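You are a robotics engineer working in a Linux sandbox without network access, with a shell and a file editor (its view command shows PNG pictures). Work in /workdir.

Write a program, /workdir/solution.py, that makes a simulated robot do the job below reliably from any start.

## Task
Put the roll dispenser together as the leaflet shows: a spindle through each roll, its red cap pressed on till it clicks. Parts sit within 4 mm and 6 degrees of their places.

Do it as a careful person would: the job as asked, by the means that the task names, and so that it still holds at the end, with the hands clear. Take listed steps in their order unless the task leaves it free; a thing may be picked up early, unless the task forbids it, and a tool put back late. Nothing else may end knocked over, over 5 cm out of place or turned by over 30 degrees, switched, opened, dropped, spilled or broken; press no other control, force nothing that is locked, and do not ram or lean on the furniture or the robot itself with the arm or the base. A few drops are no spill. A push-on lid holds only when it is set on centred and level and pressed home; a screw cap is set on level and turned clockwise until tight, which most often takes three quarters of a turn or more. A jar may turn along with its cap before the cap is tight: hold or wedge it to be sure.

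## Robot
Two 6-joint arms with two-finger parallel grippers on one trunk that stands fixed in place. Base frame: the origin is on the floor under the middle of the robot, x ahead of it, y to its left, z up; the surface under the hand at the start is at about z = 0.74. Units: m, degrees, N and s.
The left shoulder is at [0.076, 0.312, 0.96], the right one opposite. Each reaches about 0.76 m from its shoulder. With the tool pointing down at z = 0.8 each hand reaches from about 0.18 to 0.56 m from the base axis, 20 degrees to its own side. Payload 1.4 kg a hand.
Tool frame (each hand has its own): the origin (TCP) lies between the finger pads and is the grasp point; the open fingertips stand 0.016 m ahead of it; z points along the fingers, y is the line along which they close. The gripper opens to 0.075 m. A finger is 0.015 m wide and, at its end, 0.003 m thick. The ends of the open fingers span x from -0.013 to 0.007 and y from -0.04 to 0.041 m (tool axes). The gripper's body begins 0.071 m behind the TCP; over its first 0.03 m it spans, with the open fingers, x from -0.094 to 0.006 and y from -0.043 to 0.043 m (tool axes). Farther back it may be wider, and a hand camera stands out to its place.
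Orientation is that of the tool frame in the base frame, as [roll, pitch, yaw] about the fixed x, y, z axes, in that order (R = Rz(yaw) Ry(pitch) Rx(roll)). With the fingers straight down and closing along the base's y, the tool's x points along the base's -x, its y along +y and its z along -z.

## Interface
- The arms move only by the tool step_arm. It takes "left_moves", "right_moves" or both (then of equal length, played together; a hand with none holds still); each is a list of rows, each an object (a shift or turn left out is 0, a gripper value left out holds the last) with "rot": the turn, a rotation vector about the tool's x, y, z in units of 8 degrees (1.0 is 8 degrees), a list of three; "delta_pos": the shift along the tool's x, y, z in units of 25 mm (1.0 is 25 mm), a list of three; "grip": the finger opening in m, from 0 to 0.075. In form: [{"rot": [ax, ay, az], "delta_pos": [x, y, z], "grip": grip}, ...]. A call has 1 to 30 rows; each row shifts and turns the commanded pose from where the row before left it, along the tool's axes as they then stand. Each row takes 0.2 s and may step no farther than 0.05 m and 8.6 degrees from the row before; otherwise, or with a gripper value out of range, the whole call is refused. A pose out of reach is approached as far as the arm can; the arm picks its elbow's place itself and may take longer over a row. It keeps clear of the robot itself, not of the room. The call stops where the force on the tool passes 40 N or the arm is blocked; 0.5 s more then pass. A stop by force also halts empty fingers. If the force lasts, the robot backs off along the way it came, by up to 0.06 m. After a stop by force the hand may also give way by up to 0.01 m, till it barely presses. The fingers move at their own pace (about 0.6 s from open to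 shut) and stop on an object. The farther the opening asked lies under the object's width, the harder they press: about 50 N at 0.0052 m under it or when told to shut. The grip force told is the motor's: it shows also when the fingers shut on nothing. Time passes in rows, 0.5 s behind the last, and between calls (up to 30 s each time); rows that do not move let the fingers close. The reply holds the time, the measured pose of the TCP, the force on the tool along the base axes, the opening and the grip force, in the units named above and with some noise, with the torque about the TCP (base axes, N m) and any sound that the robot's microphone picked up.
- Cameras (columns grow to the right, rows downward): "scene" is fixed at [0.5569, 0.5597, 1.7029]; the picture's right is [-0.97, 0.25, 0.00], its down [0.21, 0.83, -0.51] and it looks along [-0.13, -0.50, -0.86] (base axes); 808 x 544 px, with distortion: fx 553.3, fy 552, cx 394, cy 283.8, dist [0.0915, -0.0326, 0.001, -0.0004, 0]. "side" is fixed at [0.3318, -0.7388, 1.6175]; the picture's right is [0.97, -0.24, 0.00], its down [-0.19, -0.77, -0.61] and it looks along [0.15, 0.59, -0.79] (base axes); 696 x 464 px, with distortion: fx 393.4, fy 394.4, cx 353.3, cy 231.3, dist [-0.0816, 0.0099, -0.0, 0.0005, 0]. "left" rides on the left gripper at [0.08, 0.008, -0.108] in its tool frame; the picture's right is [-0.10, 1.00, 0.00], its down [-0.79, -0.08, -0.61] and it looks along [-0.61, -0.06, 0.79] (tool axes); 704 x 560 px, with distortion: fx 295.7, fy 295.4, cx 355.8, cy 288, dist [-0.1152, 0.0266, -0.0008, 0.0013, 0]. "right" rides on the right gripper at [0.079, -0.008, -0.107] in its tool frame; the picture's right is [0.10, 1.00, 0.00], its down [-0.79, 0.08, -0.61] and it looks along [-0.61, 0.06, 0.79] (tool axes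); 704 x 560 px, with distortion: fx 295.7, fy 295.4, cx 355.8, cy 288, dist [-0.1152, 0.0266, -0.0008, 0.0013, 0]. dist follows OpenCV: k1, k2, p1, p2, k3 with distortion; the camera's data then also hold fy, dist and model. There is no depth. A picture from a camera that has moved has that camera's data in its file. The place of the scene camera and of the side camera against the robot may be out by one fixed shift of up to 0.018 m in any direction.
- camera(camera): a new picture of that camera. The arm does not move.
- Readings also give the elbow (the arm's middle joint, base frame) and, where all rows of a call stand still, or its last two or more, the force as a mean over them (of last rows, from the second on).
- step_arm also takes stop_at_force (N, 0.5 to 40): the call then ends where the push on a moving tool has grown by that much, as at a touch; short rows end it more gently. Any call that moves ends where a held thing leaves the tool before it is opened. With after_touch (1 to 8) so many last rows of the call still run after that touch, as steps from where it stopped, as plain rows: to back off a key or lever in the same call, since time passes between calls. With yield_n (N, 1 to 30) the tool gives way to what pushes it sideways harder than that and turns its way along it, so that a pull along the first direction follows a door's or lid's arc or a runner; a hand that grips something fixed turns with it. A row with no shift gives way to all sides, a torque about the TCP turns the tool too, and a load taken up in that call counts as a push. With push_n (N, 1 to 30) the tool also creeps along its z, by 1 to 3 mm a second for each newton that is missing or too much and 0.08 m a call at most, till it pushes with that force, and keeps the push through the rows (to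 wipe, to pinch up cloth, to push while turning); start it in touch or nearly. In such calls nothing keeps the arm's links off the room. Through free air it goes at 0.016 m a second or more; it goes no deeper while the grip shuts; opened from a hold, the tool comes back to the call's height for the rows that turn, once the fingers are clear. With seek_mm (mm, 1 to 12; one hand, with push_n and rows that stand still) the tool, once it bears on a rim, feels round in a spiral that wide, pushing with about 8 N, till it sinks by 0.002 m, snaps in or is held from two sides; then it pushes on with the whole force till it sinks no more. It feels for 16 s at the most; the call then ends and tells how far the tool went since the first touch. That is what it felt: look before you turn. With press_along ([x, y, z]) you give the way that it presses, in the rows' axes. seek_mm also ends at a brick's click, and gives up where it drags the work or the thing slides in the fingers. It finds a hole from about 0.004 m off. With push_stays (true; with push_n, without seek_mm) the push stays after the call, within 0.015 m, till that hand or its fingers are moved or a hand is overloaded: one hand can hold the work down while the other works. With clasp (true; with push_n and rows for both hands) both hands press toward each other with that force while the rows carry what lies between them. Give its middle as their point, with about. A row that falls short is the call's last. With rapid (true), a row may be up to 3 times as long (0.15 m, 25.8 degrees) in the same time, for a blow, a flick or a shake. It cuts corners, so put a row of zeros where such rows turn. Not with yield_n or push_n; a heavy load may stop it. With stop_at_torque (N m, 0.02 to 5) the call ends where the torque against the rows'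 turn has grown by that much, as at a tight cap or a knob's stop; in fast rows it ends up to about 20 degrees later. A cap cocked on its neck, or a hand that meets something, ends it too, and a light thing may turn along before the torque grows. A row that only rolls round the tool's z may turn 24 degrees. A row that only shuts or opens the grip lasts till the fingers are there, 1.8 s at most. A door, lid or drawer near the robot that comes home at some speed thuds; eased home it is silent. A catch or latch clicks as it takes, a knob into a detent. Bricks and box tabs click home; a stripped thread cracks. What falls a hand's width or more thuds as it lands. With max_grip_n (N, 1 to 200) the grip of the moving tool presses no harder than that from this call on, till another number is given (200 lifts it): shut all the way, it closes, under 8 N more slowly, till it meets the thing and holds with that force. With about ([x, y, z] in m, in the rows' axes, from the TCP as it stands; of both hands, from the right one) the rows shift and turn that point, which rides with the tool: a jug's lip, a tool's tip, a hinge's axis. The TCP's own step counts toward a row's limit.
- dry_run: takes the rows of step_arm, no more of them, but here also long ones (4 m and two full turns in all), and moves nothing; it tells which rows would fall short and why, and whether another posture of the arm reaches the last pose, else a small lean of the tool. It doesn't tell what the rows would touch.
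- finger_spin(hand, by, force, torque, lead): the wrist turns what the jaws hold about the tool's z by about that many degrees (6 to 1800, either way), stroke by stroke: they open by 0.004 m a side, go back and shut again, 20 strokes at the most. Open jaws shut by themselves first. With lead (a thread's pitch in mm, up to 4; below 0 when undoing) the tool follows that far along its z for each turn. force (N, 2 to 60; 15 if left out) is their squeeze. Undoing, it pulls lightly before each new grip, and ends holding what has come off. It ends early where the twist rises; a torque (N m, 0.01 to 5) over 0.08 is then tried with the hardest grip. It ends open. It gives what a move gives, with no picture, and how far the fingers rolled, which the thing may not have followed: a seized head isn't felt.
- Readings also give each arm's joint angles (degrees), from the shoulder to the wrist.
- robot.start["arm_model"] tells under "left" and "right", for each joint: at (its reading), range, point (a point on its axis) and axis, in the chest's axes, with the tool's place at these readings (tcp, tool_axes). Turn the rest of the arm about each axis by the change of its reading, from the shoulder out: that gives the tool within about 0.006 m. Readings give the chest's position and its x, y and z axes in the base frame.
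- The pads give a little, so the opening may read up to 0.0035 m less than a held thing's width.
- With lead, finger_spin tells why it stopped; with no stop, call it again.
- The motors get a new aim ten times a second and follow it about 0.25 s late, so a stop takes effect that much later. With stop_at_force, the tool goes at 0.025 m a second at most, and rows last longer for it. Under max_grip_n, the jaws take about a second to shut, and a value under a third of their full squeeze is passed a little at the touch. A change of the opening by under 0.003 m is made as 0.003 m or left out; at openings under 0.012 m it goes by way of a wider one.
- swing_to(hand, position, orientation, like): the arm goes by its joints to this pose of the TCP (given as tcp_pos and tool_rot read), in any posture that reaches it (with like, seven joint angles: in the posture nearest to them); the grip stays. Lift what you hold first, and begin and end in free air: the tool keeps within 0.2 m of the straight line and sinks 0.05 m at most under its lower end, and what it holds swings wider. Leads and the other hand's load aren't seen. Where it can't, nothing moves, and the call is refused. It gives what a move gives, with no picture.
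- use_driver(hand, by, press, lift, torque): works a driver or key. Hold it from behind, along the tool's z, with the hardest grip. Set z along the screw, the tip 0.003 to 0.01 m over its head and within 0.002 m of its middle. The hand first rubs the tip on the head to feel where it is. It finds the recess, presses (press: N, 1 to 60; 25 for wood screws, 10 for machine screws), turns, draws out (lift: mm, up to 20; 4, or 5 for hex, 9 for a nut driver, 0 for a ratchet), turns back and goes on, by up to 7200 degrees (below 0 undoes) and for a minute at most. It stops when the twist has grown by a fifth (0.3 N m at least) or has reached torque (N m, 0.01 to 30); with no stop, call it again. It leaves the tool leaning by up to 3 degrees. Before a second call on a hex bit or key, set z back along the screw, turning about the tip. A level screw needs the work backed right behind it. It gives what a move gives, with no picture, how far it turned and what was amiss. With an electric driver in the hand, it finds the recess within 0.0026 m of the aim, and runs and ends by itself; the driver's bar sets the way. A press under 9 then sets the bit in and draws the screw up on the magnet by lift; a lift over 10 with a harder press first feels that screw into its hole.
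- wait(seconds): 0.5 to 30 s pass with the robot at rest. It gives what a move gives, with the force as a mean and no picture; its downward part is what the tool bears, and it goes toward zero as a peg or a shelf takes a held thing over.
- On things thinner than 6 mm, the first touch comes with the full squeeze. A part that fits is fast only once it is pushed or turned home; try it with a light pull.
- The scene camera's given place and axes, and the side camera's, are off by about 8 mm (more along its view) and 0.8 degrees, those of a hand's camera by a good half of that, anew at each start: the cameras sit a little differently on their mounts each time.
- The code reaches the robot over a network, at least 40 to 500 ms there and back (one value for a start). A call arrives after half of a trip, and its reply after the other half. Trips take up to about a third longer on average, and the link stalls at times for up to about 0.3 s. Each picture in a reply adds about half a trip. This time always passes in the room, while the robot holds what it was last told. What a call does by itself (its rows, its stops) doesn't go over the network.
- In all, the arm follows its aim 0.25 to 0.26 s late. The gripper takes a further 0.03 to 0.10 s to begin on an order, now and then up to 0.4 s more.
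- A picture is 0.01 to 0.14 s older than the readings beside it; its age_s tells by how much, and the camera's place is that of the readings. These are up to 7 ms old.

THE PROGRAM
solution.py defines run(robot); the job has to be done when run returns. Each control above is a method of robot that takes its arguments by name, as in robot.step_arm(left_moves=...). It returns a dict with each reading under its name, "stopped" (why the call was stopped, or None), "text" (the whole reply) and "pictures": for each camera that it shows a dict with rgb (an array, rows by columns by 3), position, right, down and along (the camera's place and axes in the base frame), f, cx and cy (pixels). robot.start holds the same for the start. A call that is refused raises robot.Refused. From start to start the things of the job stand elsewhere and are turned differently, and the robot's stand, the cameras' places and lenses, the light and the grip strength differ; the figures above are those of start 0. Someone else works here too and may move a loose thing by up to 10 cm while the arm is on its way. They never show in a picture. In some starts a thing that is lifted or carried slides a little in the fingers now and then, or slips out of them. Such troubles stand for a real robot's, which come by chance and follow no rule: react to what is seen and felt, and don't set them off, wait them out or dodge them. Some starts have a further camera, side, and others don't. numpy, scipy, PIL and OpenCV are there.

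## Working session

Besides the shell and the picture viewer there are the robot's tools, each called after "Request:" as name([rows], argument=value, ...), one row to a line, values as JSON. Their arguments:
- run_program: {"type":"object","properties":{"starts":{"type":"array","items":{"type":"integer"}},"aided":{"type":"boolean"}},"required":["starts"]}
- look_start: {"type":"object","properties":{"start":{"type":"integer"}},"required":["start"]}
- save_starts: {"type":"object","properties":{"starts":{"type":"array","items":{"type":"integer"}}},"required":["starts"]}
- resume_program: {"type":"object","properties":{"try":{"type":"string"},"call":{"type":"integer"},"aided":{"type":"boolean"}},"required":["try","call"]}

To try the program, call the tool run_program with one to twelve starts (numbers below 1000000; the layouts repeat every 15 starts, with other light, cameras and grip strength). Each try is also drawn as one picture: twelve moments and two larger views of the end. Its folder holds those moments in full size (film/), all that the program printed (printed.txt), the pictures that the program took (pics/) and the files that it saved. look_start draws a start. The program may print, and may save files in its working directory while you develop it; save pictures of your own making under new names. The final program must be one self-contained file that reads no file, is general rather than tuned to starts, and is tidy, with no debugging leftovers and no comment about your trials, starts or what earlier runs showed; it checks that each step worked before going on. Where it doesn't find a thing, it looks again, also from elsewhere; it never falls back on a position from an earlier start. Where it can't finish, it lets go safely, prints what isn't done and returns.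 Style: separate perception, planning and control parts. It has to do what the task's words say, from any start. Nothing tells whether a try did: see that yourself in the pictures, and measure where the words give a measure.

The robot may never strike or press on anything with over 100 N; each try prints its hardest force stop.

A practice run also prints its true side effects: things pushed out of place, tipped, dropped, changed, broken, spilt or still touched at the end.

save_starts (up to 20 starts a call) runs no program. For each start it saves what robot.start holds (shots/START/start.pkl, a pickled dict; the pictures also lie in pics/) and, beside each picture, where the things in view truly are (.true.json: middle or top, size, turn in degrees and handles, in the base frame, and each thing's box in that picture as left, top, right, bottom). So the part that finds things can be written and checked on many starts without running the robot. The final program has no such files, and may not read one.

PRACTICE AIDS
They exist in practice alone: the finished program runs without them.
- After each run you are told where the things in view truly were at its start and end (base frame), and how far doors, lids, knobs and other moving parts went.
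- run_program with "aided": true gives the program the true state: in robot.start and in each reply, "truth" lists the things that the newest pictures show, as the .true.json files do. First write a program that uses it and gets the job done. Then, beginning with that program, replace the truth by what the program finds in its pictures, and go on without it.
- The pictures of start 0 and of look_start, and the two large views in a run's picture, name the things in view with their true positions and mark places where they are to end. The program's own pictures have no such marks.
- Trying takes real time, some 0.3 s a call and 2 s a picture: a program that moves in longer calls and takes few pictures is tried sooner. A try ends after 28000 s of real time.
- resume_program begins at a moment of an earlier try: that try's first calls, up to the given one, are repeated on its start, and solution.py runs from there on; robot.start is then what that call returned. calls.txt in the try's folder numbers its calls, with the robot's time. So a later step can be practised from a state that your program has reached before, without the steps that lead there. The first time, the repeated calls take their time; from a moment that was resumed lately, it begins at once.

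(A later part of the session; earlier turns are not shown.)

```bash
cd /workdir && cat src/h_work.py src/i_arms.py
```

```text
# ======================================================================================
# Planning: how each part is held, and where it goes
# ======================================================================================
SPINDLE_STOP, SPINDLE_HOME, SPINDLE_START, CAP_HOME, CAP_START = 0.002, 0.004, 0.258, -0.127, -0.152
BAR_SEAT = pose((0, PEG_ROW, PLATE_TOP + 0.011))
ABOVE = 0.05
Hold = namedtuple('Hold', 'width opening force')
HOLDS = {'frame': Hold(0.008, 0.03, 200), 'bar': Hold(0.02, 0.036, 200),
         **dict.fromkeys(ROLLS, Hold(0.044, 0.058, 20)), **dict.fromkeys(SPINDLES + CAPS, Hold(0.027, 0.044, 200))}


def end_grasps(side, table):
    """Grasps of a knob or cap in which the fingers point toward the frame but stay off its wall."""
    poses = [grasp_pose(side * along * MM, side * pitch * DEG, flip, 0.006) for along, pitch, flip, _ in table]
    return Grasps(np.array(poses), np.array(table)[:, 3])


def wall_grasps():
    """The frame is drawn by the tooth of a wall that is nearest to its middle."""
    grasps = grasps_of([0], range(-30, 31, 10), 0.0)
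    teeth = [pose((side * 0.109, -0.008, 0.04), turn(EZ * np.pi / 2)) for side in (1, -1)]
    return Grasps(np.vstack([tooth @ grasps.poses for tooth in teeth]), np.tile(grasps.costs, 2))


KNOB_GRASPS = end_grasps(1, [(125.5, 25, 0, 0), (130, 33, 1, 0.3), (124.5, 16, 0, 0.2), (128, 40, 1, 0.6),
                             (124, 6, 0, 0.5), (124.5, -5, 0, 0.9), (126.5, 33, 0, 1)])
CAP_GRASPS = end_grasps(-1, [(2, 33, 1, 0), (6, 33, 0, 0.3), (1.5, 22, 1, 0.3), (4, 40, 0, 0.6),
                             (1.5, 10, 1, 0.7), (1.5, -2, 1, 1.2), (2.5, 42, 1, 1.3)])
# The hands and grasps that fit a part, and the wider choice of grasps that serves to shift it.
FITTING = {'frame': (HANDS, wall_grasps()), 'bar': (HANDS, grasps_of((-25, 0, 25), range(-27, 28, 9), 0.012)),
           **dict.fromkeys(ROLLS, (HANDS, grasps_of(range(-30, 31, 15), range(-36, 37, 9), 0.008))),
           **dict.fromkeys(SPINDLES, (['right'], KNOB_GRASPS)), **dict.fromkeys(CAPS, (['left'], CAP_GRASPS))}
SHIFTING = {'bar': grasps_of(range(-80, 81, 20), range(-45, 46, 9), 0.009, 40),
            **dict.fromkeys(ROLLS, grasps_of(range(-80, 81, 20), range(-45, 46, 9), 0.008)),
            **dict.fromkeys(SPINDLES, grasps_of([123], range(-36, 37, 9), 0.006, 200)),
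            **dict.fromkeys(CAPS, grasps_of([0], range(-45, 46, 9), 0.006))}


def on_axis(cradle, x=0.0, up=0.0):
    """A pose on a cradle's axis, in the frame's own axes."""
    return pose((x, CRADLES[cradle], AXIS_HEIGHT + up))


def spindle_pose(cradle, x, knob_up, tip_up):
    """The same for a spindle whose two ends ride so much above the axis."""
    slope = (knob_up - tip_up) / (KNOB_FACE + SPINDLE_HALF)
    return on_axis(cradle, x, tip_up + slope * SPINDLE_HALF) @ spun(EY * -slope)


def with_tip_moved(spindle, shift):
    """A spindle's pose, swung about its knob."""
    knob = apply(spindle, EX * KNOB_FACE)
    return pose(knob) @ spun(np.cross(shift, EX) / (KNOB_FACE + SPINDLE_HALF)) @ pose(-knob) @ spindle


def pick_station(belief, name):
    """Where a thing lies now; the bar can be taken a little askew, as the jaws then square it."""
    most_lean = 0 if name == 'frame' else 18 if name == 'bar' else 42
    opening = 0.053 if name in ROLLS and belief.parent[name] == 'frame' else HOLDS[name].opening
    lifts = (0,) if most_lean == 0 else (0, 3, 6, 9) if name in ROLLS else (0, 3, 6) if name == 'bar' else (0, 2, 4)
    return round_station([[levelled(belief.pose(name))]], [0], opening, (), most_lean, lifts)


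def seat_station(belief, name, seat):
    """A roll or the bar is lowered onto its seat in the frame, either way round."""
    places = [belief.pose('frame') @ seat @ way_round for way_round in BOTH_WAYS]
    opening, most_lean = (0.026, 0) if name == 'bar' else (0.053, 42)
    return round_station([[T, shifted(T, EZ * ABOVE)] for T in places], [0, 0], opening, (name,), most_lean)


# A spindle's way, from home back to where it sets out: its x, and how far its tip rides above the axis.
# The tip enters the near slot high, sinks to its bottom to meet the roll's core, and rises for the far slot.
LANE_STOPS = np.array([(4, 0.5), (13, 4), (22, 5.5), (41, 5.5), (110, 3), (170, 1), (213, -1),
                       (227, -2), (239, -2.5), (239, 8.5), (258, 8.5)]) * MM
Lane = namedtuple('Lane', 'home past_far_slot in_far_slot before_far_slot deep midway entered at_core sunk in_slot start raised')


def lane_station(belief, name, cradle):
    """The poses of that way; the knob rides high where it has to."""
    frame, rows, costs = belief.pose('frame'), [], []
    space = Space(belief, 'right', (name, 'frame', *ROLLS))
    for rise in (0, 1, 2):
        knob_ups = np.interp(LANE_STOPS[:, 0], (0.01, 0.04, 0.16), (0.001, 0.002 + 0.002 * rise, 0.002 + 0.007 * rise))
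        row = [frame @ spindle_pose(cradle, x, knob_up, tip_up) for (x, tip_up), knob_up in zip(LANE_STOPS, knob_ups)]
        rows.append(row + [shifted(row[-1], EZ * 0.035)])
        costs.append(0.3 * rise + narrowness(space.gaps(row, thing_skin(belief.shapes[name])).min()))
    return round_station(rows, costs, 0.042, (name,), 30)


def cap_station(belief, name, cradle):
    places = [belief.pose('frame') @ on_axis(cradle, x, up) for x, up in ((CAP_HOME, 0), (CAP_START, 0), (CAP_START, 0.03))]
    return round_station([places], [0], 0.042, (name, belief.seated(SPINDLES, cradle)), 30)


def plan_hook(belief, name):
    """A hand, and the two poses between which its shut fingers draw a long thing nearer."""
    bar, radius = levelled(belief.pose(name)), belief.shapes[name].high[1] / MM
    bar = bar if bar[:2, 1] @ (bar[:2, 3] - shoulder('left' if bar[1, 3] > 0 else 'right')[:2]) > 0 else bar @ HALF_TURN
    table = lattice((-70, 0, 70), radius + np.arange(8, 33, 4), (-6, -2, 2, 5), range(20, 56, 5), (0, 15, 165, 180, 195, 345))
    poses = [pose(np.array([x, y, z]) * MM) @ pose(R=turn(EX * lean * DEG) @ turn(EZ * spin * DEG) @ TOOL_DOWN)
             @ pose(EZ * -0.016) for x, y, z, lean, spin in table]
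    clear = Space(belief, 'right').hand_gaps(bar @ poses, 0.0, far=0.008) > 2 * MM
    grasps = Grasps(np.array(poses)[clear], (table[:, 1] / 20 + table[:, 2] / 4 + table[:, 3] / 30)[clear])
    row = [bar @ pose(EY * -way) for way in (0, 0.04, 0.075)]
    choice = choose_grasp(belief, HANDS, grasps, [Station(np.array([row]), np.zeros(1), 0.0, (name,))])
    return choice and (choice.hand, row[0] @ choice.grasp, row[-1] @ choice.grasp)


# ======================================================================================
# Planning: room to work in
# ======================================================================================
# Areas in the frame's own axes (middle, half size): under the frame, at the spindles' way in,
# along all of their lane, and where the caps are pressed on.
FOOTPRINT = (0.0, 0.0), (0.113, 0.104)
GATE = (0.143, 0.016), (0.03, 0.088)
LANE = (0.265, 0.016), (0.152, 0.088)
CAP_SIDE = (-0.185, 0.016), (0.075, 0.088)
LEANS = (-22, -11, 0, 11, 22)
Slide = namedtuple('Slide', 'cost way in_the_way')


def outside(areas, sites, points):
    """How far points stay outside the areas of a frame at one site or at many."""
    local = (points[..., :2] - sites[..., None, :2, 3]) @ sites[..., :2, :2]
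    return np.min([(np.abs(local - middle) - half).max(-1) for middle, half in areas], 0)


def inside_table(belief, points):
    low, high = belief.table_top
    return np.minimum(points[..., :2] - low, high - points[..., :2]).min(-1)


def ground_plan(belief, names):
    points = np.vstack([apply(belief.pose(name), thing_skin(belief.shapes[name])) for name in names] + [np.zeros((1, 3))])
    points = points[points[:, 2] < TABLE + 0.12]
    return points[np.unique(np.round(points[:, :2] / 0.012), axis=0, return_index=True)[1]]


def lying_about(belief, names):
    return [name for name in names if belief.knows(name) and belief.parent[name] is None]


def fixtures(belief):
    """What stays where it is: the leaflet, the rest and the spindles on it."""
    return lying_about(belief, ('leaflet', 'rest')) + belief.children('rest')


def frame_gaps(belief, sites, names):
    """How far the things stay from a frame at each of the sites."""
    return outside([FOOTPRINT], sites, ground_plan(belief, names)).min(-1)


def edge_gaps(belief, sites):
    """How far its corners stay inside the table's edge and in front of the robot's platform."""
    corners = np.swapaxes(sites[..., :3, :3] @ lattice((-0.113, 0.113), (-0.104, 0.104), [0]).T + sites[..., :3, 3:], -1, -2)
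    return np.minimum(inside_table(belief, corners) + 0.025, corners[..., 0] - 0.165).min(-1)


def in_lanes(belief, sites, name):
    """Whether a thing lies where the spindles or the caps come in."""
    return (outside([LANE, CAP_SIDE], sites, ground_plan(belief, [name])).min(-1) < 0.015) & (name not in ROLLS)


def loose_things(belief):
    return lying_about(belief, (*ROLLS, *SPINDLES, *CAPS, 'bar'))


def rooms_along(belief, hands, rows, grasps, leans=LEANS):
    """The joints' least room along rows of poses, for each hand and grasp, at the lean that suits it best."""
    tools = np.array([[spun(EX * lean * DEG) @ grasp for grasp in grasps] for lean in leans])
    slant = 18 * DEG * (1 + tools[:, :, 2, 2])
    return np.concatenate([(belief.joints_for(hand, rows[..., None, None, :, :] @ tools)[1].min(-3) - slant).max(-2)
                           for hand in hands], -1)


def fitting_rooms(belief, name, sites):
    """The same for fitting a part: by site of the frame, by cradle that it may go to, and by hand and grasp."""
    if name in SPINDLES + CAPS:
        xs = (CAP_HOME, CAP_START) if name in CAPS else (SPINDLE_HOME, 0.09, 0.18, SPINDLE_START)
        rows = [[on_axis(cradle, x, 0.01) for x in xs] for cradle in (0, 2)]
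    else:
        seat = BAR_SEAT if name == 'bar' else on_axis(ROLLS.index(name))
        rows = [[seat, shifted(seat, EZ * HOVER)]]
    hands, grasps = FITTING[name]
    return rooms_along(belief, hands, sites[:, None, None] @ rows, usual_grasps(grasps), LEANS if name in SPINDLES + CAPS else [0])


def work_costs(belief, sites):
    """How near to their limits the joints come at each site of the frame, and how many parts need two grasps."""
    rooms, costs = [], np.zeros(len(sites))
    for names in (SPINDLES, CAPS, ['bar'], ROLLS[:1]):
        hands, grasps = FITTING[names[0]]
        fits = fitting_rooms(belief, names[0], sites)
        rooms.append(fits.max(2).min(1))
        for name in filter(belief.knows, names):
            picks = rooms_along(belief, hands, belief.pose(name)[None], usual_grasps(grasps))
            costs += 0.8 * ramp(np.minimum(fits, picks).max(2), 7 * DEG, 0).mean(1)
    room = np.min(rooms, 0)
    return np.where(room > DEG, costs + 4 * ramp(room, 14 * DEG, DEG) ** 2, np.inf)


def site_costs(belief, sites):
    """What speaks against doing the job at each site: the table's edge, fixtures, and the arms' reach."""
    fixed = ground_plan(belief, fixtures(belief))
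    gap, gate, lane = (outside(areas, sites, fixed).min(1) for areas in ([FOOTPRINT], [GATE, CAP_SIDE], [LANE]))
    gap = np.minimum(gap, edge_gaps(belief, sites))
    costs = 3 * ramp(gap, 0.045, 0.015) ** 2 + 3 * ramp(gate, 0.05, 0.0) ** 2 + ramp(lane, 0.025, 0.0)
    costs[(gap < 0.015) | (gate < 0)] = np.inf
    for batch in np.array_split(np.flatnonzero(np.isfinite(costs)), 10):
        costs[batch] += work_costs(belief, sites[batch])
    return costs + 0.3 * sum(in_lanes(belief, sites, name) for name in loose_things(belief))


def plan_slide(belief, site):
    """The best way to slide the frame to a site, round a corner if need be, and what has to be shifted first."""
    start = belief.pose('frame')
    short = wrap(heading(site) - heading(start))
    angles = [short] + [short - np.copysign(2 * np.pi, short)] * bool(abs(short) > 120 * DEG)
    table = lattice(*[np.arange(-3, 4) * 0.035] * 2, (0.05, 0.5, 0.95), angles)
    corners = np.c_[(start[:2, 3] + site[:2, 3]) / 2 + table[:, :2], table[:, 2] * table[:, 3]]
    ends = np.c_[np.tile(site[:2, 3], (len(table), 1)), table[:, 3]]
    states = np.concatenate([np.linspace(np.r_[start[:2, 3], 0], corners, 11), np.linspace(corners, ends, 11)[1:]])
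    ways = flat_pose(states[..., 0], states[..., 1], TABLE, heading(start) + states[..., 2])

    def judged(gaps, least):
        return (gaps < min(gaps[0, 0] - 3 * MM, least)).any(0), 2 * (ramp(gaps, 0.035, 0.01) ** 2).mean(0)
    blocked, costs = judged(np.minimum(frame_gaps(belief, ways, fixtures(belief)), edge_gaps(belief, ways)), 0.014)
    costs += np.where(blocked, np.inf, 1.5 * norm(np.diff(states, axis=0) * (1, 1, 0.1), axis=2).sum(0))
    hits = {}
    for name in loose_things(belief):
        hits[name], tight = judged(frame_gaps(belief, ways, [name]), 0.02)
        costs += np.where(hits[name], 0.7, tight)
    best = np.argmin(costs)
    return Slide(costs[best], ways[:, best], [name for name in hits if hits[name][best]])


def slide_station(slide):
    """All of a slide or, where no one grasp can follow it that far, its first part."""
    rows = [slide.way[np.linspace(last, 0, 21).round().astype(int)] for last in (20, 15, 11, 7)]
    costs = np.array([0, 3, 3.5, 4]) + (0 if np.isfinite(slide.cost) else np.inf)
    return Station(np.array(rows), costs, HOLDS['frame'].opening, ('frame', *slide.in_the_way))


def choose_site(belief):
    """Where the frame had best stand, so that one hand can work at each of its ends."""
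    now = belief.pose('frame')
    x, y, yaw = lattice(range(320, 531, 15), range(-260, 381, 20), range(-120, -59, 6)).T
    sites = np.vstack([[now], flat_pose(x * MM, y * MM, TABLE, yaw * DEG)])
    costs = site_costs(belief, sites)
    guesses = costs + 1.5 * norm(sites[:, :2, 3] - now[:2, 3], axis=1)
    guesses += 0.7 * sum(frame_gaps(belief, sites, [name]) < 0.02 for name in loose_things(belief))
    tried, best = [], (costs[0] - 0.4, now)
    for k in np.argsort(guesses):
        if guesses[k] >= best[0] or len(tried) > 15:
            break
        if all(norm(sites[k, :2, 3] - place) > 0.025 for place in tried):
            tried.append(sites[k, :2, 3])
            slide = plan_slide(belief, sites[k])
            stations = [pick_station(belief, 'frame')._replace(skip=slide.in_the_way), slide_station(slide)]
            if costs[k] + slide.cost < best[0] and choose_grasp(belief, *FITTING['frame'], stations):
                best = costs[k] + slide.cost, sites[k]
    return best[1]


def free_spots(belief, name, sites):
    """Poses of a thing on the table that are clear of the work at the frame's sites, and their room."""
    shape = belief.shapes[name]
    x, y, yaw = lattice(range(250, 581, 30), range(-600, 601, 30), range(0, 360, 30)).T
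    spots = flat_pose(x * MM, y * MM, 0, yaw * DEG) @ stance(name)
    axis = spots[:, None, :3, 3] + spots[:, None, :3, 0] * np.linspace(shape.low[0], shape.high[0], 9)[:, None]
    others = ground_plan(belief, [other for other in belief.known() if other != name and belief.parent[other] not in HANDS])
    gaps = [cKDTree(others[:, :2]).query(axis[..., :2])[0], inside_table(belief, axis) - 0.01, axis[..., 0] - 0.18]
    gaps += [outside([FOOTPRINT], site, axis) - 0.015 for site in sites]
    for area, parts in ((LANE, SPINDLES), (GATE, CAPS), (CAP_SIDE, CAPS)):
        if name not in ROLLS and any(belief.parent.get(part) != 'frame' for part in parts):
            gaps.append(outside([area], sites[-1], axis))
    gap = np.min(gaps, (0, 2)) - shape.high[1]
    return spots[gap > 0.024], gap[gap > 0.024]


def spot_station(belief, name, sites, targets=()):
    """The best free spots to which a thing can be brought, and from which it can go on to the frame.

    The frame is to stand at the last of the sites; the targets, where known, are the thing's stations there.
    """
    def linked(hands, grasps, elsewhere):
        rooms = [rooms_along(belief, hands, spots[:, None], backed(grasps, way), [0]) for way in (0, HOVER)]
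        return np.min(rooms, 0) - 5 * np.maximum(min(elsewhere.max(), 7 * DEG) - elsewhere, 0)
    now, (spots, gap) = belief.pose(name), free_spots(belief, name, sites)
    if belief.parent[name] in HANDS:
        there = linked([belief.parent[name]], upright_grasp(belief.local[name])[None], np.zeros(1))
    else:
        grasps = usual_grasps(SHIFTING[name])
        there = linked(HANDS, grasps, rooms_along(belief, HANDS, levelled(now)[None], grasps))
    hands, grasps = FITTING[name][0], usual_grasps(FITTING[name][1])
    fits = fitting_rooms(belief, name, sites[-1][None])[0].min(0)
    if targets:
        choices = [choose_grasp(belief, [hand], one_grasp(grasp), targets) for hand in hands for grasp in grasps]
        fits = np.array([(8 - choice.cost if choice else -20) * DEG for choice in choices])
    onward = linked(hands, grasps, fits)
    way = norm(spots[:, :2, 3] - now[:2, 3], axis=1)
    costs = 2 * ramp(gap, 0.06, 0.024) ** 2 + 1.5 * way + 3 * (way < 0.06) * (spots[:, :3, 0] @ now[:3, 0] > 0.9)
    costs += 2 * ramp(onward.max(1), 14 * DEG, 0) ** 2 + 10 * ramp(onward.max(1), 2 * DEG, -30 * DEG)
    order = np.argsort(costs + 12 * ramp(there.max(1), 6 * DEG, -10 * DEG))
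    yaws = np.arctan2(spots[order, 1, 0], spots[order, 0, 0]).round(2)
    best = order[sorted({*range(16), *(k for yaw in set(yaws) for k in np.flatnonzero(yaws == yaw)[:2])})]
    tools = spots[best] @ grasps[onward[best].argmax(1) % len(grasps)]
    tight = ramp(Space(belief, hands[0], (name,)).hand_gaps(tools, HOLDS[name].opening, 9), 0.012, 0.002)
    rows = [[spots[k], shifted(spots[k], EZ * ABOVE)] for k in best]
    return round_station(rows, costs[best] + 5 * tight, HOLDS[name].opening, (name,), 0 if name == 'bar' else 18)
# ======================================================================================
# Control
# ======================================================================================
class Trouble(Exception):
    """A step didn't work; the message says what was seen or felt."""


Push = namedtuple('Push', 'force point')
NO_PUSH = Push(np.zeros(3), np.zeros(3))
TOOL_POINTS = ((0, 0, 0), (0.05, 0, 0), (0, 0.05, 0))


class Arms:
    """Moves the tools to where they truly are to be, and keeps the belief's readings fresh.

    The joints are springs: to bear a load, each motor's aim has to lead its joint by some angle.
    """
    ROW_TIME, ROW_TURN, ROW_SHIFT = 0.2, 8 * DEG, 0.025

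    def __init__(self, robot, belief):
        self.robot, self.belief = robot, belief
        self.push, self.clicks = dict.fromkeys(HANDS, NO_PUSH), 0
        self.take(robot.start)
        self.aim = dict(belief.read_joints)

    def take(self, reply):
        self.reply = reply
        self.clicks += any(word in str(reply.get('heard')) for word in ('snap', 'click'))
        for hand in HANDS:
            self.belief.set_reading(hand, self.reading(hand))
            self.belief.opening[hand] = reply[f'{hand}_width']

    def reading(self, hand):
        R = Rotation.from_euler('xyz', self.reply[f'{hand}_tool_rot'], degrees=True).as_matrix()
        return pose(self.reply[f'{hand}_tcp_pos'], R)

    def push_lead(self, hand, q):
        """The lead that makes the tool exert its push."""
        T, points, axes = chain(q)
        return np.cross(axes, apply(T, self.push[hand].point) - points) @ self.push[hand].force / JOINT_STIFFNESS

    def spare_lead(self, hand):
        """The lead beyond that, which friction and unknown loads take up."""
        q = self.belief.read_joints[hand]
        return self.aim[hand] - q - self.push_lead(hand, q)

    def aims(self, hand, joints, speed, ease=False):
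        """The motors' aims, row by row, that go through these true joint angles; with ease they shed the spare lead."""
        way = np.vstack([self.belief.joints(hand), *joints]) - self.belief.local[f'joints {hand}']
        way = np.vstack([way[0], *(joint_line(a, b, 2 * DEG) for a, b in zip(way, way[1:]))])
        way += [self.push_lead(hand, q) for q in way] + np.outer(np.linspace(1, 1 - ease, len(way)), self.spare_lead(hand))
        way[1:] = np.clip(way[1:], JOINT_LOW + (0, 0, ELBOW_KINK, 0, 0, 0), JOINT_HIGH)
        poses = [chain(q)[0] for q in way]
        twists = np.array([twist_between(a, b) for a, b in zip(poses, poses[1:])])
        shares = np.maximum(norm(twists[:, :3], axis=1) / (speed * self.ROW_TIME),
                            norm(twists[:, 3:], axis=1) / (self.ROW_TURN * min(1, speed / 0.15)))
        clock = np.r_[0, np.cumsum(shares + 1e-9)]
        ticks = np.linspace(0, clock[-1], int(clock[-1]) + 2)[1:]
        return list(np.transpose([np.interp(ticks, clock, q) for q in way.T]))

    def rows(self, hand, aims):
        poses = [chain(q)[0] for q in [self.aim[hand], *aims]]
        steps = [inverse(a) @ b for a, b in zip(poses, poses[1:])]
        return [{'rot': list(turn_vector(step[:3, :3]) / self.ROW_TURN),
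                 'delta_pos': list(step[:3, 3] / self.ROW_SHIFT)} for step in steps]

    def play(self, aims, grips=None, **options):
        """Moves one hand or both through their aims; returns why they were stopped, if they were."""
        count = max(map(len, aims.values()))
        aims = {hand: own + own[-1:] * (count - len(own)) for hand, own in aims.items()}
        for first in range(0, count, 30):
            moves = {f'{hand}_moves': self.rows(hand, own[first:first + 30]) for hand, own in aims.items()}
            for hand, opening in (grips or {}).items():
                moves[f'{hand}_moves'][0]['grip'] = opening
            try:
                self.take(self.robot.step_arm(**moves, **options))
            except self.robot.Refused as refusal:
                raise Trouble(f'a move was refused: {refusal}') from None
            stopped = self.reply['stopped']
            if stopped:
                self.take(self.robot.wait(seconds=1))
            for hand, own in aims.items():
                self.aim[hand] = self.belief.read_joints[hand] if stopped else own[:first + 30][-1]
                self.push[hand] = NO_PUSH if stopped else self.push[hand]
            self.check_loads()
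            if stopped:
                return stopped
        return None

    def check_loads(self):
        for hand in HANDS:
            load = self.belief.load(hand)
            if load and self.belief.opening[hand] < 0.6 * HOLDS[load].width:
                self.belief.forget(load)
                raise Trouble(f'the {load} is no longer in the {hand} hand')

    def joints_for(self, hand, tools):
        joints, room = self.belief.joints_for(hand, tools)
        if np.min(room) < min(self.belief.joints_for(hand, self.belief.pose(hand))[1], 0) - 1.5 * DEG:
            raise Trouble(f'the {hand} hand cannot reach there')
        return joints

    def way_to(self, hand, tool, opening=None):
        return plan_way(self.belief, hand, self.joints_for(hand, tool), max(self.belief.opening[hand], opening or 0))

    def travel(self, hand, way, opening=None, speed=0.22):
        """Goes through the air along a planned way."""
        empty = not self.belief.load(hand)
        stopped = self.play({hand: self.aims(hand, way, speed, empty)}, None if opening is None else {hand: opening})
        if stopped:
            raise Trouble(f'the {hand} hand was stopped on its way: {stopped}')
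        if empty and np.abs(self.spare_lead(hand)).max() > 1.2 * DEG:
            self.aim[hand] = self.belief.read_joints[hand]

    def line(self, hand, *tools, speed=0.08, ease=False):
        """Goes along straight lines through the poses."""
        corners = [self.belief.pose(hand), *tools]
        poses = [T for a, b in zip(corners, corners[1:]) for T in line_of_poses(a, b, 0.01)]
        stopped = self.play({hand: self.aims(hand, self.joints_for(hand, poses), speed, ease)})
        if stopped:
            raise Trouble(f'the {hand} hand was stopped: {stopped}')

    def miss(self, hand, tool, points=TOOL_POINTS):
        """How far the worst of these points of the tool's frame is from where the pose would have it."""
        return norm(apply(self.belief.pose(hand), points) - apply(tool, points), axis=1).max()

    def settle(self, hand, tool, tolerance=1.5 * MM, points=TOOL_POINTS[:1]):
        """Works off what the soft joints fall short by."""
        for _ in range(3):
            if self.miss(hand, tool, points) > tolerance:
                self.line(hand, tool)

    def exert(self, pushes):
        """Changes the hands' pushes (forces in the base frame, at points of the tools) without moving them."""
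        aims = {}
        for hand, push in pushes.items():
            spare, q = self.spare_lead(hand), self.belief.read_joints[hand]
            self.push[hand] = push
            aims[hand] = list(joint_line(self.aim[hand], q + spare + self.push_lead(hand, q), 2 * DEG))
        return self.play(aims)

    def grip(self, hand, opening, force=200):
        self.play({hand: [self.aim[hand]]}, {hand: opening}, max_grip_n=force)
        return self.belief.opening[hand]
```

```bash
cd /workdir && cat src/j_hands.py; cat src/l_run.py src/x_dev.py
```

```text
# ======================================================================================
# Control: looking, taking and laying down
# ======================================================================================
PARKING = {hand: pose((0.27, 0.42 * SIDE[hand], 0.97), TOOL_DOWN) for hand in HANDS}
SURVEY = [(hand, pose((x, y * SIDE[hand], z), tool_turn(azimuth * SIDE[hand] * DEG, lean * DEG, spin * SIDE[hand] * DEG)))
          for hand in ('right', 'left')
          for x, y, z, azimuth, lean, spin in ((0.36, 0.36, 0.95, 0, 10, 0), (0.40, 0.12, 0.93, -25, 20, 50))]


class Handler:
    """The skills that all steps of the job share."""

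    def __init__(self, robot):
        self.robot, self.belief = robot, Belief()
        self.eyes, self.arms = Eyes(self.belief), Arms(robot, self.belief)
        self.fixed_cameras = [name for name in FIXED_CAMERAS if name in robot.start['pictures']]

    # ---- moving ----
    def go(self, hand, tool, opening=None, beside_other=False):
        """Brings a hand to a pose; the other one makes way unless they are to work together."""
        belief, arms, other = self.belief, self.arms, OTHER[hand]
        if arms.miss(hand, tool) < 0.015 and (opening is None or abs(opening - belief.opening[hand]) < 3 * MM):
            return arms.settle(hand, tool, points=TOOL_POINTS)
        if not beside_other and norm(belief.pose(other)[:2, 3] - tool[:2, 3]) < 0.33:
            self.park(other)
        way = arms.way_to(hand, tool, opening)
        if way is None and not beside_other:
            self.park(other)
            way = arms.way_to(hand, tool, opening)
        if way is None:
            raise Trouble(f'the {hand} hand has no clear way')
        return arms.travel(hand, way, opening)

    def park(self, hand):
        if self.arms.miss(hand, PARKING[hand]) > 0.03 and not self.belief.load(hand):
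            way = self.arms.way_to(hand, PARKING[hand])
            self.arms.travel(hand, way or [self.arms.joints_for(hand, PARKING[hand])], speed=0.22 if way else 0.08)

    def back_off(self, hand, distance=HOVER):
        """Draws the fingers back as far as the joints allow, or else upward."""
        tool = self.belief.pose(hand)
        ways = [[backed(tool, along), shifted(backed(tool, along), EZ * up)]
                for along, up in ((distance, 0), (0.03, distance - 0.03), (0.0, distance), (0.03, 0))]
        rooms = [min(self.belief.joints_for(hand, way)[1].min(), 0) for way in ways]
        self.arms.line(hand, *ways[np.argmax(rooms)], ease=True)

    # ---- looking ----
    def look(self, camera, wanted=()):
        picture = self.robot.camera(camera=camera)['pictures'][camera]
        return self.eyes.see(camera, picture, self.arms.reading(camera) if camera in HANDS else None, wanted)

    def look_from_afar(self):
        for hand in HANDS:
            self.park(hand)
        return set().union(*map(self.look, self.fixed_cameras))

    def free_hands(self):
        return [hand for hand in HANDS if not self.belief.load(hand)]

    def look_at(self, targets, rays, wanted=(), distances=(0.2, 0.26, 0.32)):
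        """Looks at some points with a free hand's camera, along one of the rays."""
        view = plan_view(self.belief, self.free_hands(), np.array(targets), rays, distances)
        if view is None:
            return set()
        self.go(*view, OPEN)
        return self.look(view[0], wanted)

    def look_over(self, point, wanted=(), reach=0.1):
        """Looks down on the surroundings of a point."""
        targets = point + np.vstack([np.zeros(3), lattice((-reach, reach), (-reach, reach), [0])])
        return self.look_at(targets, downward(np.arange(8) * np.pi / 4, (15, 35)), wanted, (0.26, 0.32))

    def survey(self, wanted=None):
        """Looks over the table with each free hand, which also shows how its joints' readings are off."""
        for hand, tool in SURVEY:
            if hand in self.free_hands() and not (wanted and self.belief.knows(wanted)):
                if self.belief.joints_for(hand, tool)[1] > 0 and Space(self.belief, hand).hand_gaps(tool, OPEN) > 0.02:
                    self.go(hand, tool, OPEN)
                    self.look(hand)

    def find(self, name):
        """Looks for a thing that isn't where it was believed to be, from one place after another.

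        A part on the frame counts as there till a picture shows its place empty.
        """
        belief = self.belief
        for camera in self.fixed_cameras:
            if name in self.look(camera, [name]):
                return
        place = belief.pose(name)[:3, 3] if belief.knows(name) else belief.lost_at.get(name)
        if place is not None and name in self.look_over(np.r_[place[:2], TABLE], [name]):
            return
        if belief.parent.get(name) == 'frame':
            return
        belief.forget(name)
        self.look_from_afar()
        self.survey(name)
        if not belief.knows(name):
            raise Trouble(f'the {name} is nowhere to be seen')

    def need(self, *names):
        for name in names:
            if not self.belief.knows(name):
                self.find(name)

    def tell_mouth(self, name):
        """Looks at a loose cap's ends till it is plain which one is open."""
        belief = self.belief
        for tilts in ((50, 60), (35, 45), (55, 65)):
            if name not in lying_about(belief, CAPS) or belief.mouth_votes[name] >= 0.6:
                return
            cap = belief.pose(name)
            azimuths = heading(cap) + np.array([-20, 0, 20, 160, 180, 200]) * DEG
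            self.look_at([cap[:3, 3]], downward(azimuths, tilts), [name])
        belief.mouth_votes[name] = max(belief.mouth_votes[name], 0.6 * belief.knows(name))

    # ---- taking ----
    def approach(self, name, plan):
        """Hovers over a thing till the plan, given the last one, agrees with what the hand's camera shows."""
        belief, choice, looked, checked = self.belief, None, None, False
        for _ in range(7):
            self.tell_mouth(name)
            self.need(name, 'frame')
            choice = plan(choice)
            if choice is None:
                return None
            tool = pick_station(belief, name).places[choice.picks[0], 0] @ choice.grasp
            if looked == choice.hand and self.arms.miss(choice.hand, backed(tool, HOVER)) < 0.012:
                return choice.hand, tool
            self.go(choice.hand, backed(tool, HOVER), pick_station(belief, name).opening)
            looked = choice.hand
            if name not in self.look(choice.hand, [name]) and not checked:
                self.find(name)
                checked = True
        raise Trouble(f'the {name} does not stay where it is seen')

    def take(self, name, hands, grasps, targets):
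        """Grips a thing in a way that suits the stations that it goes to; returns the hand, or None if none does."""
        belief, arms = self.belief, self.arms

        def plan(last):
            stations = [pick_station(belief, name), *targets()]
            return last and keep_grasp(belief, last.hand, last.grasp, stations) or choose_grasp(belief, hands, grasps, stations)
        ready = self.approach(name, plan)
        if ready is None:
            return None
        hand, tool = ready
        self.close_in(hand, tool, name)
        return hand

    def close_in(self, hand, tool, name):
        """Goes down onto a thing and shuts the fingers on it."""
        arms, hold, opening = self.arms, HOLDS[name], self.belief.opening[hand]
        arms.line(hand, backed(tool, 0.03), speed=0.07)
        arms.settle(hand, backed(tool, 0.03), 3 * MM)
        arms.line(hand, tool, speed=0.06)
        if arms.miss(hand, tool) < 7 * MM:
            arms.settle(hand, tool)
            if -4 * MM < arms.grip(hand, 0.0, hold.force) - hold.width < 3 * MM:
                return
        arms.grip(hand, opening)
        self.back_off(hand)
        raise Trouble(f'the {hand} hand did not get hold of the {name}')

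    def lift(self, hand, name, height=0.06):
        self.belief.grasped(name, hand)
        tool = self.belief.pose(hand)
        if self.belief.joints_for(hand, shifted(tool, EZ * height))[1] > 0:
            self.arms.line(hand, shifted(tool, EZ * 0.02), shifted(tool, EZ * height), speed=0.07)
        else:
            self.arms.line(hand, shifted(backed(tool, 0.01), EZ * 0.01), backed(tool, height), speed=0.07)

    def fetch(self, name, targets):
        """Takes a thing up for fitting; one that lies awkwardly is first laid down elsewhere."""
        for _ in range(3):
            hand = self.take(name, *FITTING[name], targets)
            if hand:
                self.lift(hand, name)
                return hand
            self.shift(name, [self.belief.pose('frame')], targets())
        raise Trouble(f'no grasp fits the {name}')

    def shift(self, name, sites, targets=()):
        """Moves a thing to a free spot that is clear of the frame's work at the sites."""
        spots = spot_station(self.belief, name, sites, targets)
        hand = self.take(name, HANDS, SHIFTING[name], lambda: [spots])
        if hand:
            self.lift(hand, name)
            self.lay_down(hand, spot_station(self.belief, name, sites, targets))
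        else:
            self.hook(name)

    def hook(self, name):
        """Draws a thing that no grasp reaches nearer with the shut fingers."""
        for step in range(3):
            plan = plan_hook(self.belief, name)
            if plan is None:
                raise Trouble(f'the {name} is out of reach')
            hand, first, last = plan
            if step and self.arms.miss(hand, backed(first, HOVER)) < 0.012:
                break
            self.go(hand, backed(first, HOVER), OPEN)
            self.look(hand, [name])
        self.go(hand, backed(first, HOVER), OPEN)
        self.arms.grip(hand, 0.0)
        self.arms.line(hand, backed(first, 0.03), first, speed=0.05)
        self.arms.settle(hand, first)
        self.arms.line(hand, last, speed=0.04)
        self.arms.line(hand, shifted(last, (first - last)[:3, 3] * 0.1))
        self.back_off(hand)
        self.belief.forget(name)
        self.find(name)

    # ---- laying down ----
    def route(self, hand, station):
        """The station's row of poses that suits the way in which the hand holds its load."""
        name = self.belief.load(hand)
        choice = keep_grasp(self.belief, hand, upright_grasp(self.belief.local[name]), [station])
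        if choice is None:
            raise Trouble(f'the {name} cannot be brought there as it is held')
        return station.places[choice.picks[0]]

    def tool_for(self, hand, place):
        """The tool's pose that brings its load to a place."""
        return place @ upright_grasp(self.belief.local[self.belief.load(hand)])

    def lay_down(self, hand, spots):
        belief, name = self.belief, self.belief.load(hand)
        spot, above = self.route(hand, spots)
        self.go(hand, self.tool_for(hand, above))
        self.look(hand)
        self.arms.line(hand, self.tool_for(hand, shifted(spot, EZ * 0.012)))
        self.arms.line(hand, self.tool_for(hand, shifted(spot, EZ * -0.002)), speed=0.04)
        belief.laid_down(name)
        self.let_go(hand, HOLDS[name].opening)
        self.look(hand, [name])

    def let_go(self, hand, opening):
        self.arms.grip(hand, opening)
        self.back_off(hand)
def run(robot):
    Job(robot).run()
import pickle, time, os, traceback
np.set_printoptions(precision=1, suppress=True, linewidth=200)
TW = np.array([MM]*3+[DEG]*3)
KIND={'dispenser frame':['frame'],'spindle rest':['rest'],'food bag refill':['green roll'],'cling film refill':['white roll'],'baking paper refill':['brown roll'],'guide bar':['bar'],'spindle':list(SPINDLES),'end cap':list(CAPS)}
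TRACE = open('trace.txt', 'w')
def say(*a):
    print(*a, file=TRACE, flush=True)
class Recorder:
    def __init__(self, robot):
        self.robot, self.start, self.Refused, self.calls = robot, robot.start, robot.Refused, 0
        self.file = open('log.pkl', 'wb'); pickle.dump(('start', {}, robot.start), self.file); self.truth = robot.start.get('truth')
    def __getattr__(self, name):
        def call(**kw):
            r = getattr(self.robot, name)(**kw); self.calls += 1
            pickle.dump((name, kw, r), self.file); self.file.flush()
            if name == 'camera': self.truth = r.get('truth')
            return r
        return call
def short(n): return n.replace('spindle ', 's').replace(' roll', '').replace('ap ', '')
def compare(B, TR, names=THINGS):
    out = []
    for n in names:
        if not B.knows(n): out.append(short(n)+':-'); continue
        T = B.pose(n); c = [t for t in TR or [] if n in KIND.get(t['name'], []) and 'centre' in t]
        if not c: out.append('%s:(%d,%d,%d/%d)' % (short(n), *(T[:3, 3]/MM).round(), round(heading(T)/DEG))); continue
        t = min(c, key=lambda t: norm(t['centre'][:2]-T[:2, 3])); yaw = t['yaw']-(90 if n in SPINDLES+CAPS else 0)
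        d = (apply(T, (0, 0, .029 if n == 'frame' else .012 if n == 'rest' else 0))-t['centre'])/MM
        out.append('%s:%d,%d,%d/%d' % (short(n), *d.round(), round(wrap(heading(T)/DEG-yaw, 180 if n in ROLLS+('bar', 'rest') else 360))))
    return ' '.join(out)
def stack():
    return [f.name for f in traceback.extract_stack() if f.filename.endswith('solution.py') or f.filename == '<string>']
class DevArms(Arms):
    def play(self, aims, grips=None, **options):
        try:
            return super().play(aims, grips, **options)
        finally:
            r, B = self.reply, self.belief
            for h in aims:
                load = B.load(h); rel = ''
                if load and load != 'frame' and B.knows('frame'):
                    T = B.relative(load, 'frame')[0]
                    if norm(T[:3, 3]) < 0.32:
                        rel = 'on frame %s %s' % (apply(T, (-.133, 0, 0) if load in SPINDLES else (-.09, 0, 0) if load not in CAPS else (0, 0, 0))/MM, apply(T, (.111, 0, 0))/MM if load in SPINDLES else apply(T, (.09, 0, 0))/MM if load not in CAPS else T[:3, 0]/DEG)
                say('  %d t%.0f %s %s n%d at%s F%s w%.1f lead%s push%.0f' % (self.robot.calls, r['time'], '>'.join([f.name for f in traceback.extract_stack()][-4:-1]), h[0].upper(), len(aims[h]), (B.pose(h)[:3, 3]/MM).round().astype(int), np.round(r[h+'_wrist_force']).astype(int), r[h+'_width']/MM, np.round(self.spare_lead(h)/DEG).astype(int), norm(self.push[h].force)), rel, r['stopped'] or '', r.get('heard') or '')
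class DevJob(Job):
    def __init__(self, robot):
        super().__init__(Recorder(robot))
        self.arms = DevArms(self.robot, self.belief)
        self.steps_run = 0
    def state(self):
        return ({k: v for k, v in self.belief.__dict__.items() if k != 'shapes'}, {k: v for k, v in self.eyes.__dict__.items() if k != 'belief'},
                {'aim': self.arms.aim, 'push': {h: tuple(p) for h, p in self.arms.push.items()}}, {k: v for k, v in self.__dict__.items() if k not in ('robot', 'belief', 'eyes', 'arms') and not callable(v)})
    def load(self, path):
        b, e, a, j = pickle.load(open(path, 'rb')); self.belief.__dict__.update(b); self.eyes.__dict__.update(e); self.arms.aim = a['aim']; self.__dict__.update(j)
        self.begin = lambda: None
    def look(self, camera, wanted=()):
        picture = self.robot.camera(camera=camera)['pictures'][camera]
        pickle.dump(self.state()+(wanted,), open('pre%d.pkl' % self.robot.calls, 'wb'))
        before, t = set(self.belief.known()), time.process_time()
        seen = self.eyes.see(camera, picture, self.arms.reading(camera) if camera in HANDS else None, wanted)
        B = self.belief; lost = [n for n in before if not B.knows(n)]
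        say('%d LOOK %s by %s %.1fs' % (self.robot.calls, camera, traceback.extract_stack()[-2].name, time.process_time()-t), compare(B, self.robot.truth, [n for n in THINGS if n in seen and n != 'leaflet']),
            *(['MISSED', n] for n in wanted if n not in seen), *(['LOST', n] for n in lost))
        return seen
    def recover(self, trouble):
        say('TROUBLE', trouble, [f.name for f in traceback.extract_tb(trouble.__traceback__)]); print('  call', self.robot.calls)
        super().recover(trouble)
def traced(name):
    def method(self, *a, **k):
        pickle.dump(self.state(), open('step%d.pkl' % self.robot.calls, 'wb'))
        say('==== %s%s after call %d t%.0f' % (name, a, self.robot.calls, self.arms.reply['time']))
        return getattr(Job, name)(self, *a, **k)
    return method
for _name in ('place_frame', 'seat_roll', 'adjust', 'fit_spindle', 'fit_cap', 'fit_bar', 'inspect'):
    setattr(DevJob, _name, traced(_name))
RESUME, MOST_TROUBLES = None, 6
class Enough(Exception): pass
def run(robot):
    job = DevJob(robot)
    if RESUME: job.load(RESUME)
    recover, count = job.recover, [0]
    def limited(trouble):
        count[0] += 1
        if count[0] > MOST_TROUBLES: say('TROUBLE', trouble); raise Enough(str(trouble))
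        recover(trouble)
    job.recover = limited
    try: job.run()
    except Exception: traceback.print_exc(limit=-5); say(traceback.format_exc())
    say('END', job.robot.calls, compare(job.belief, job.robot.truth))
    for n in job.belief.children('frame'): say('   ', n, job.belief.local[n][:3, 3]/MM)
```

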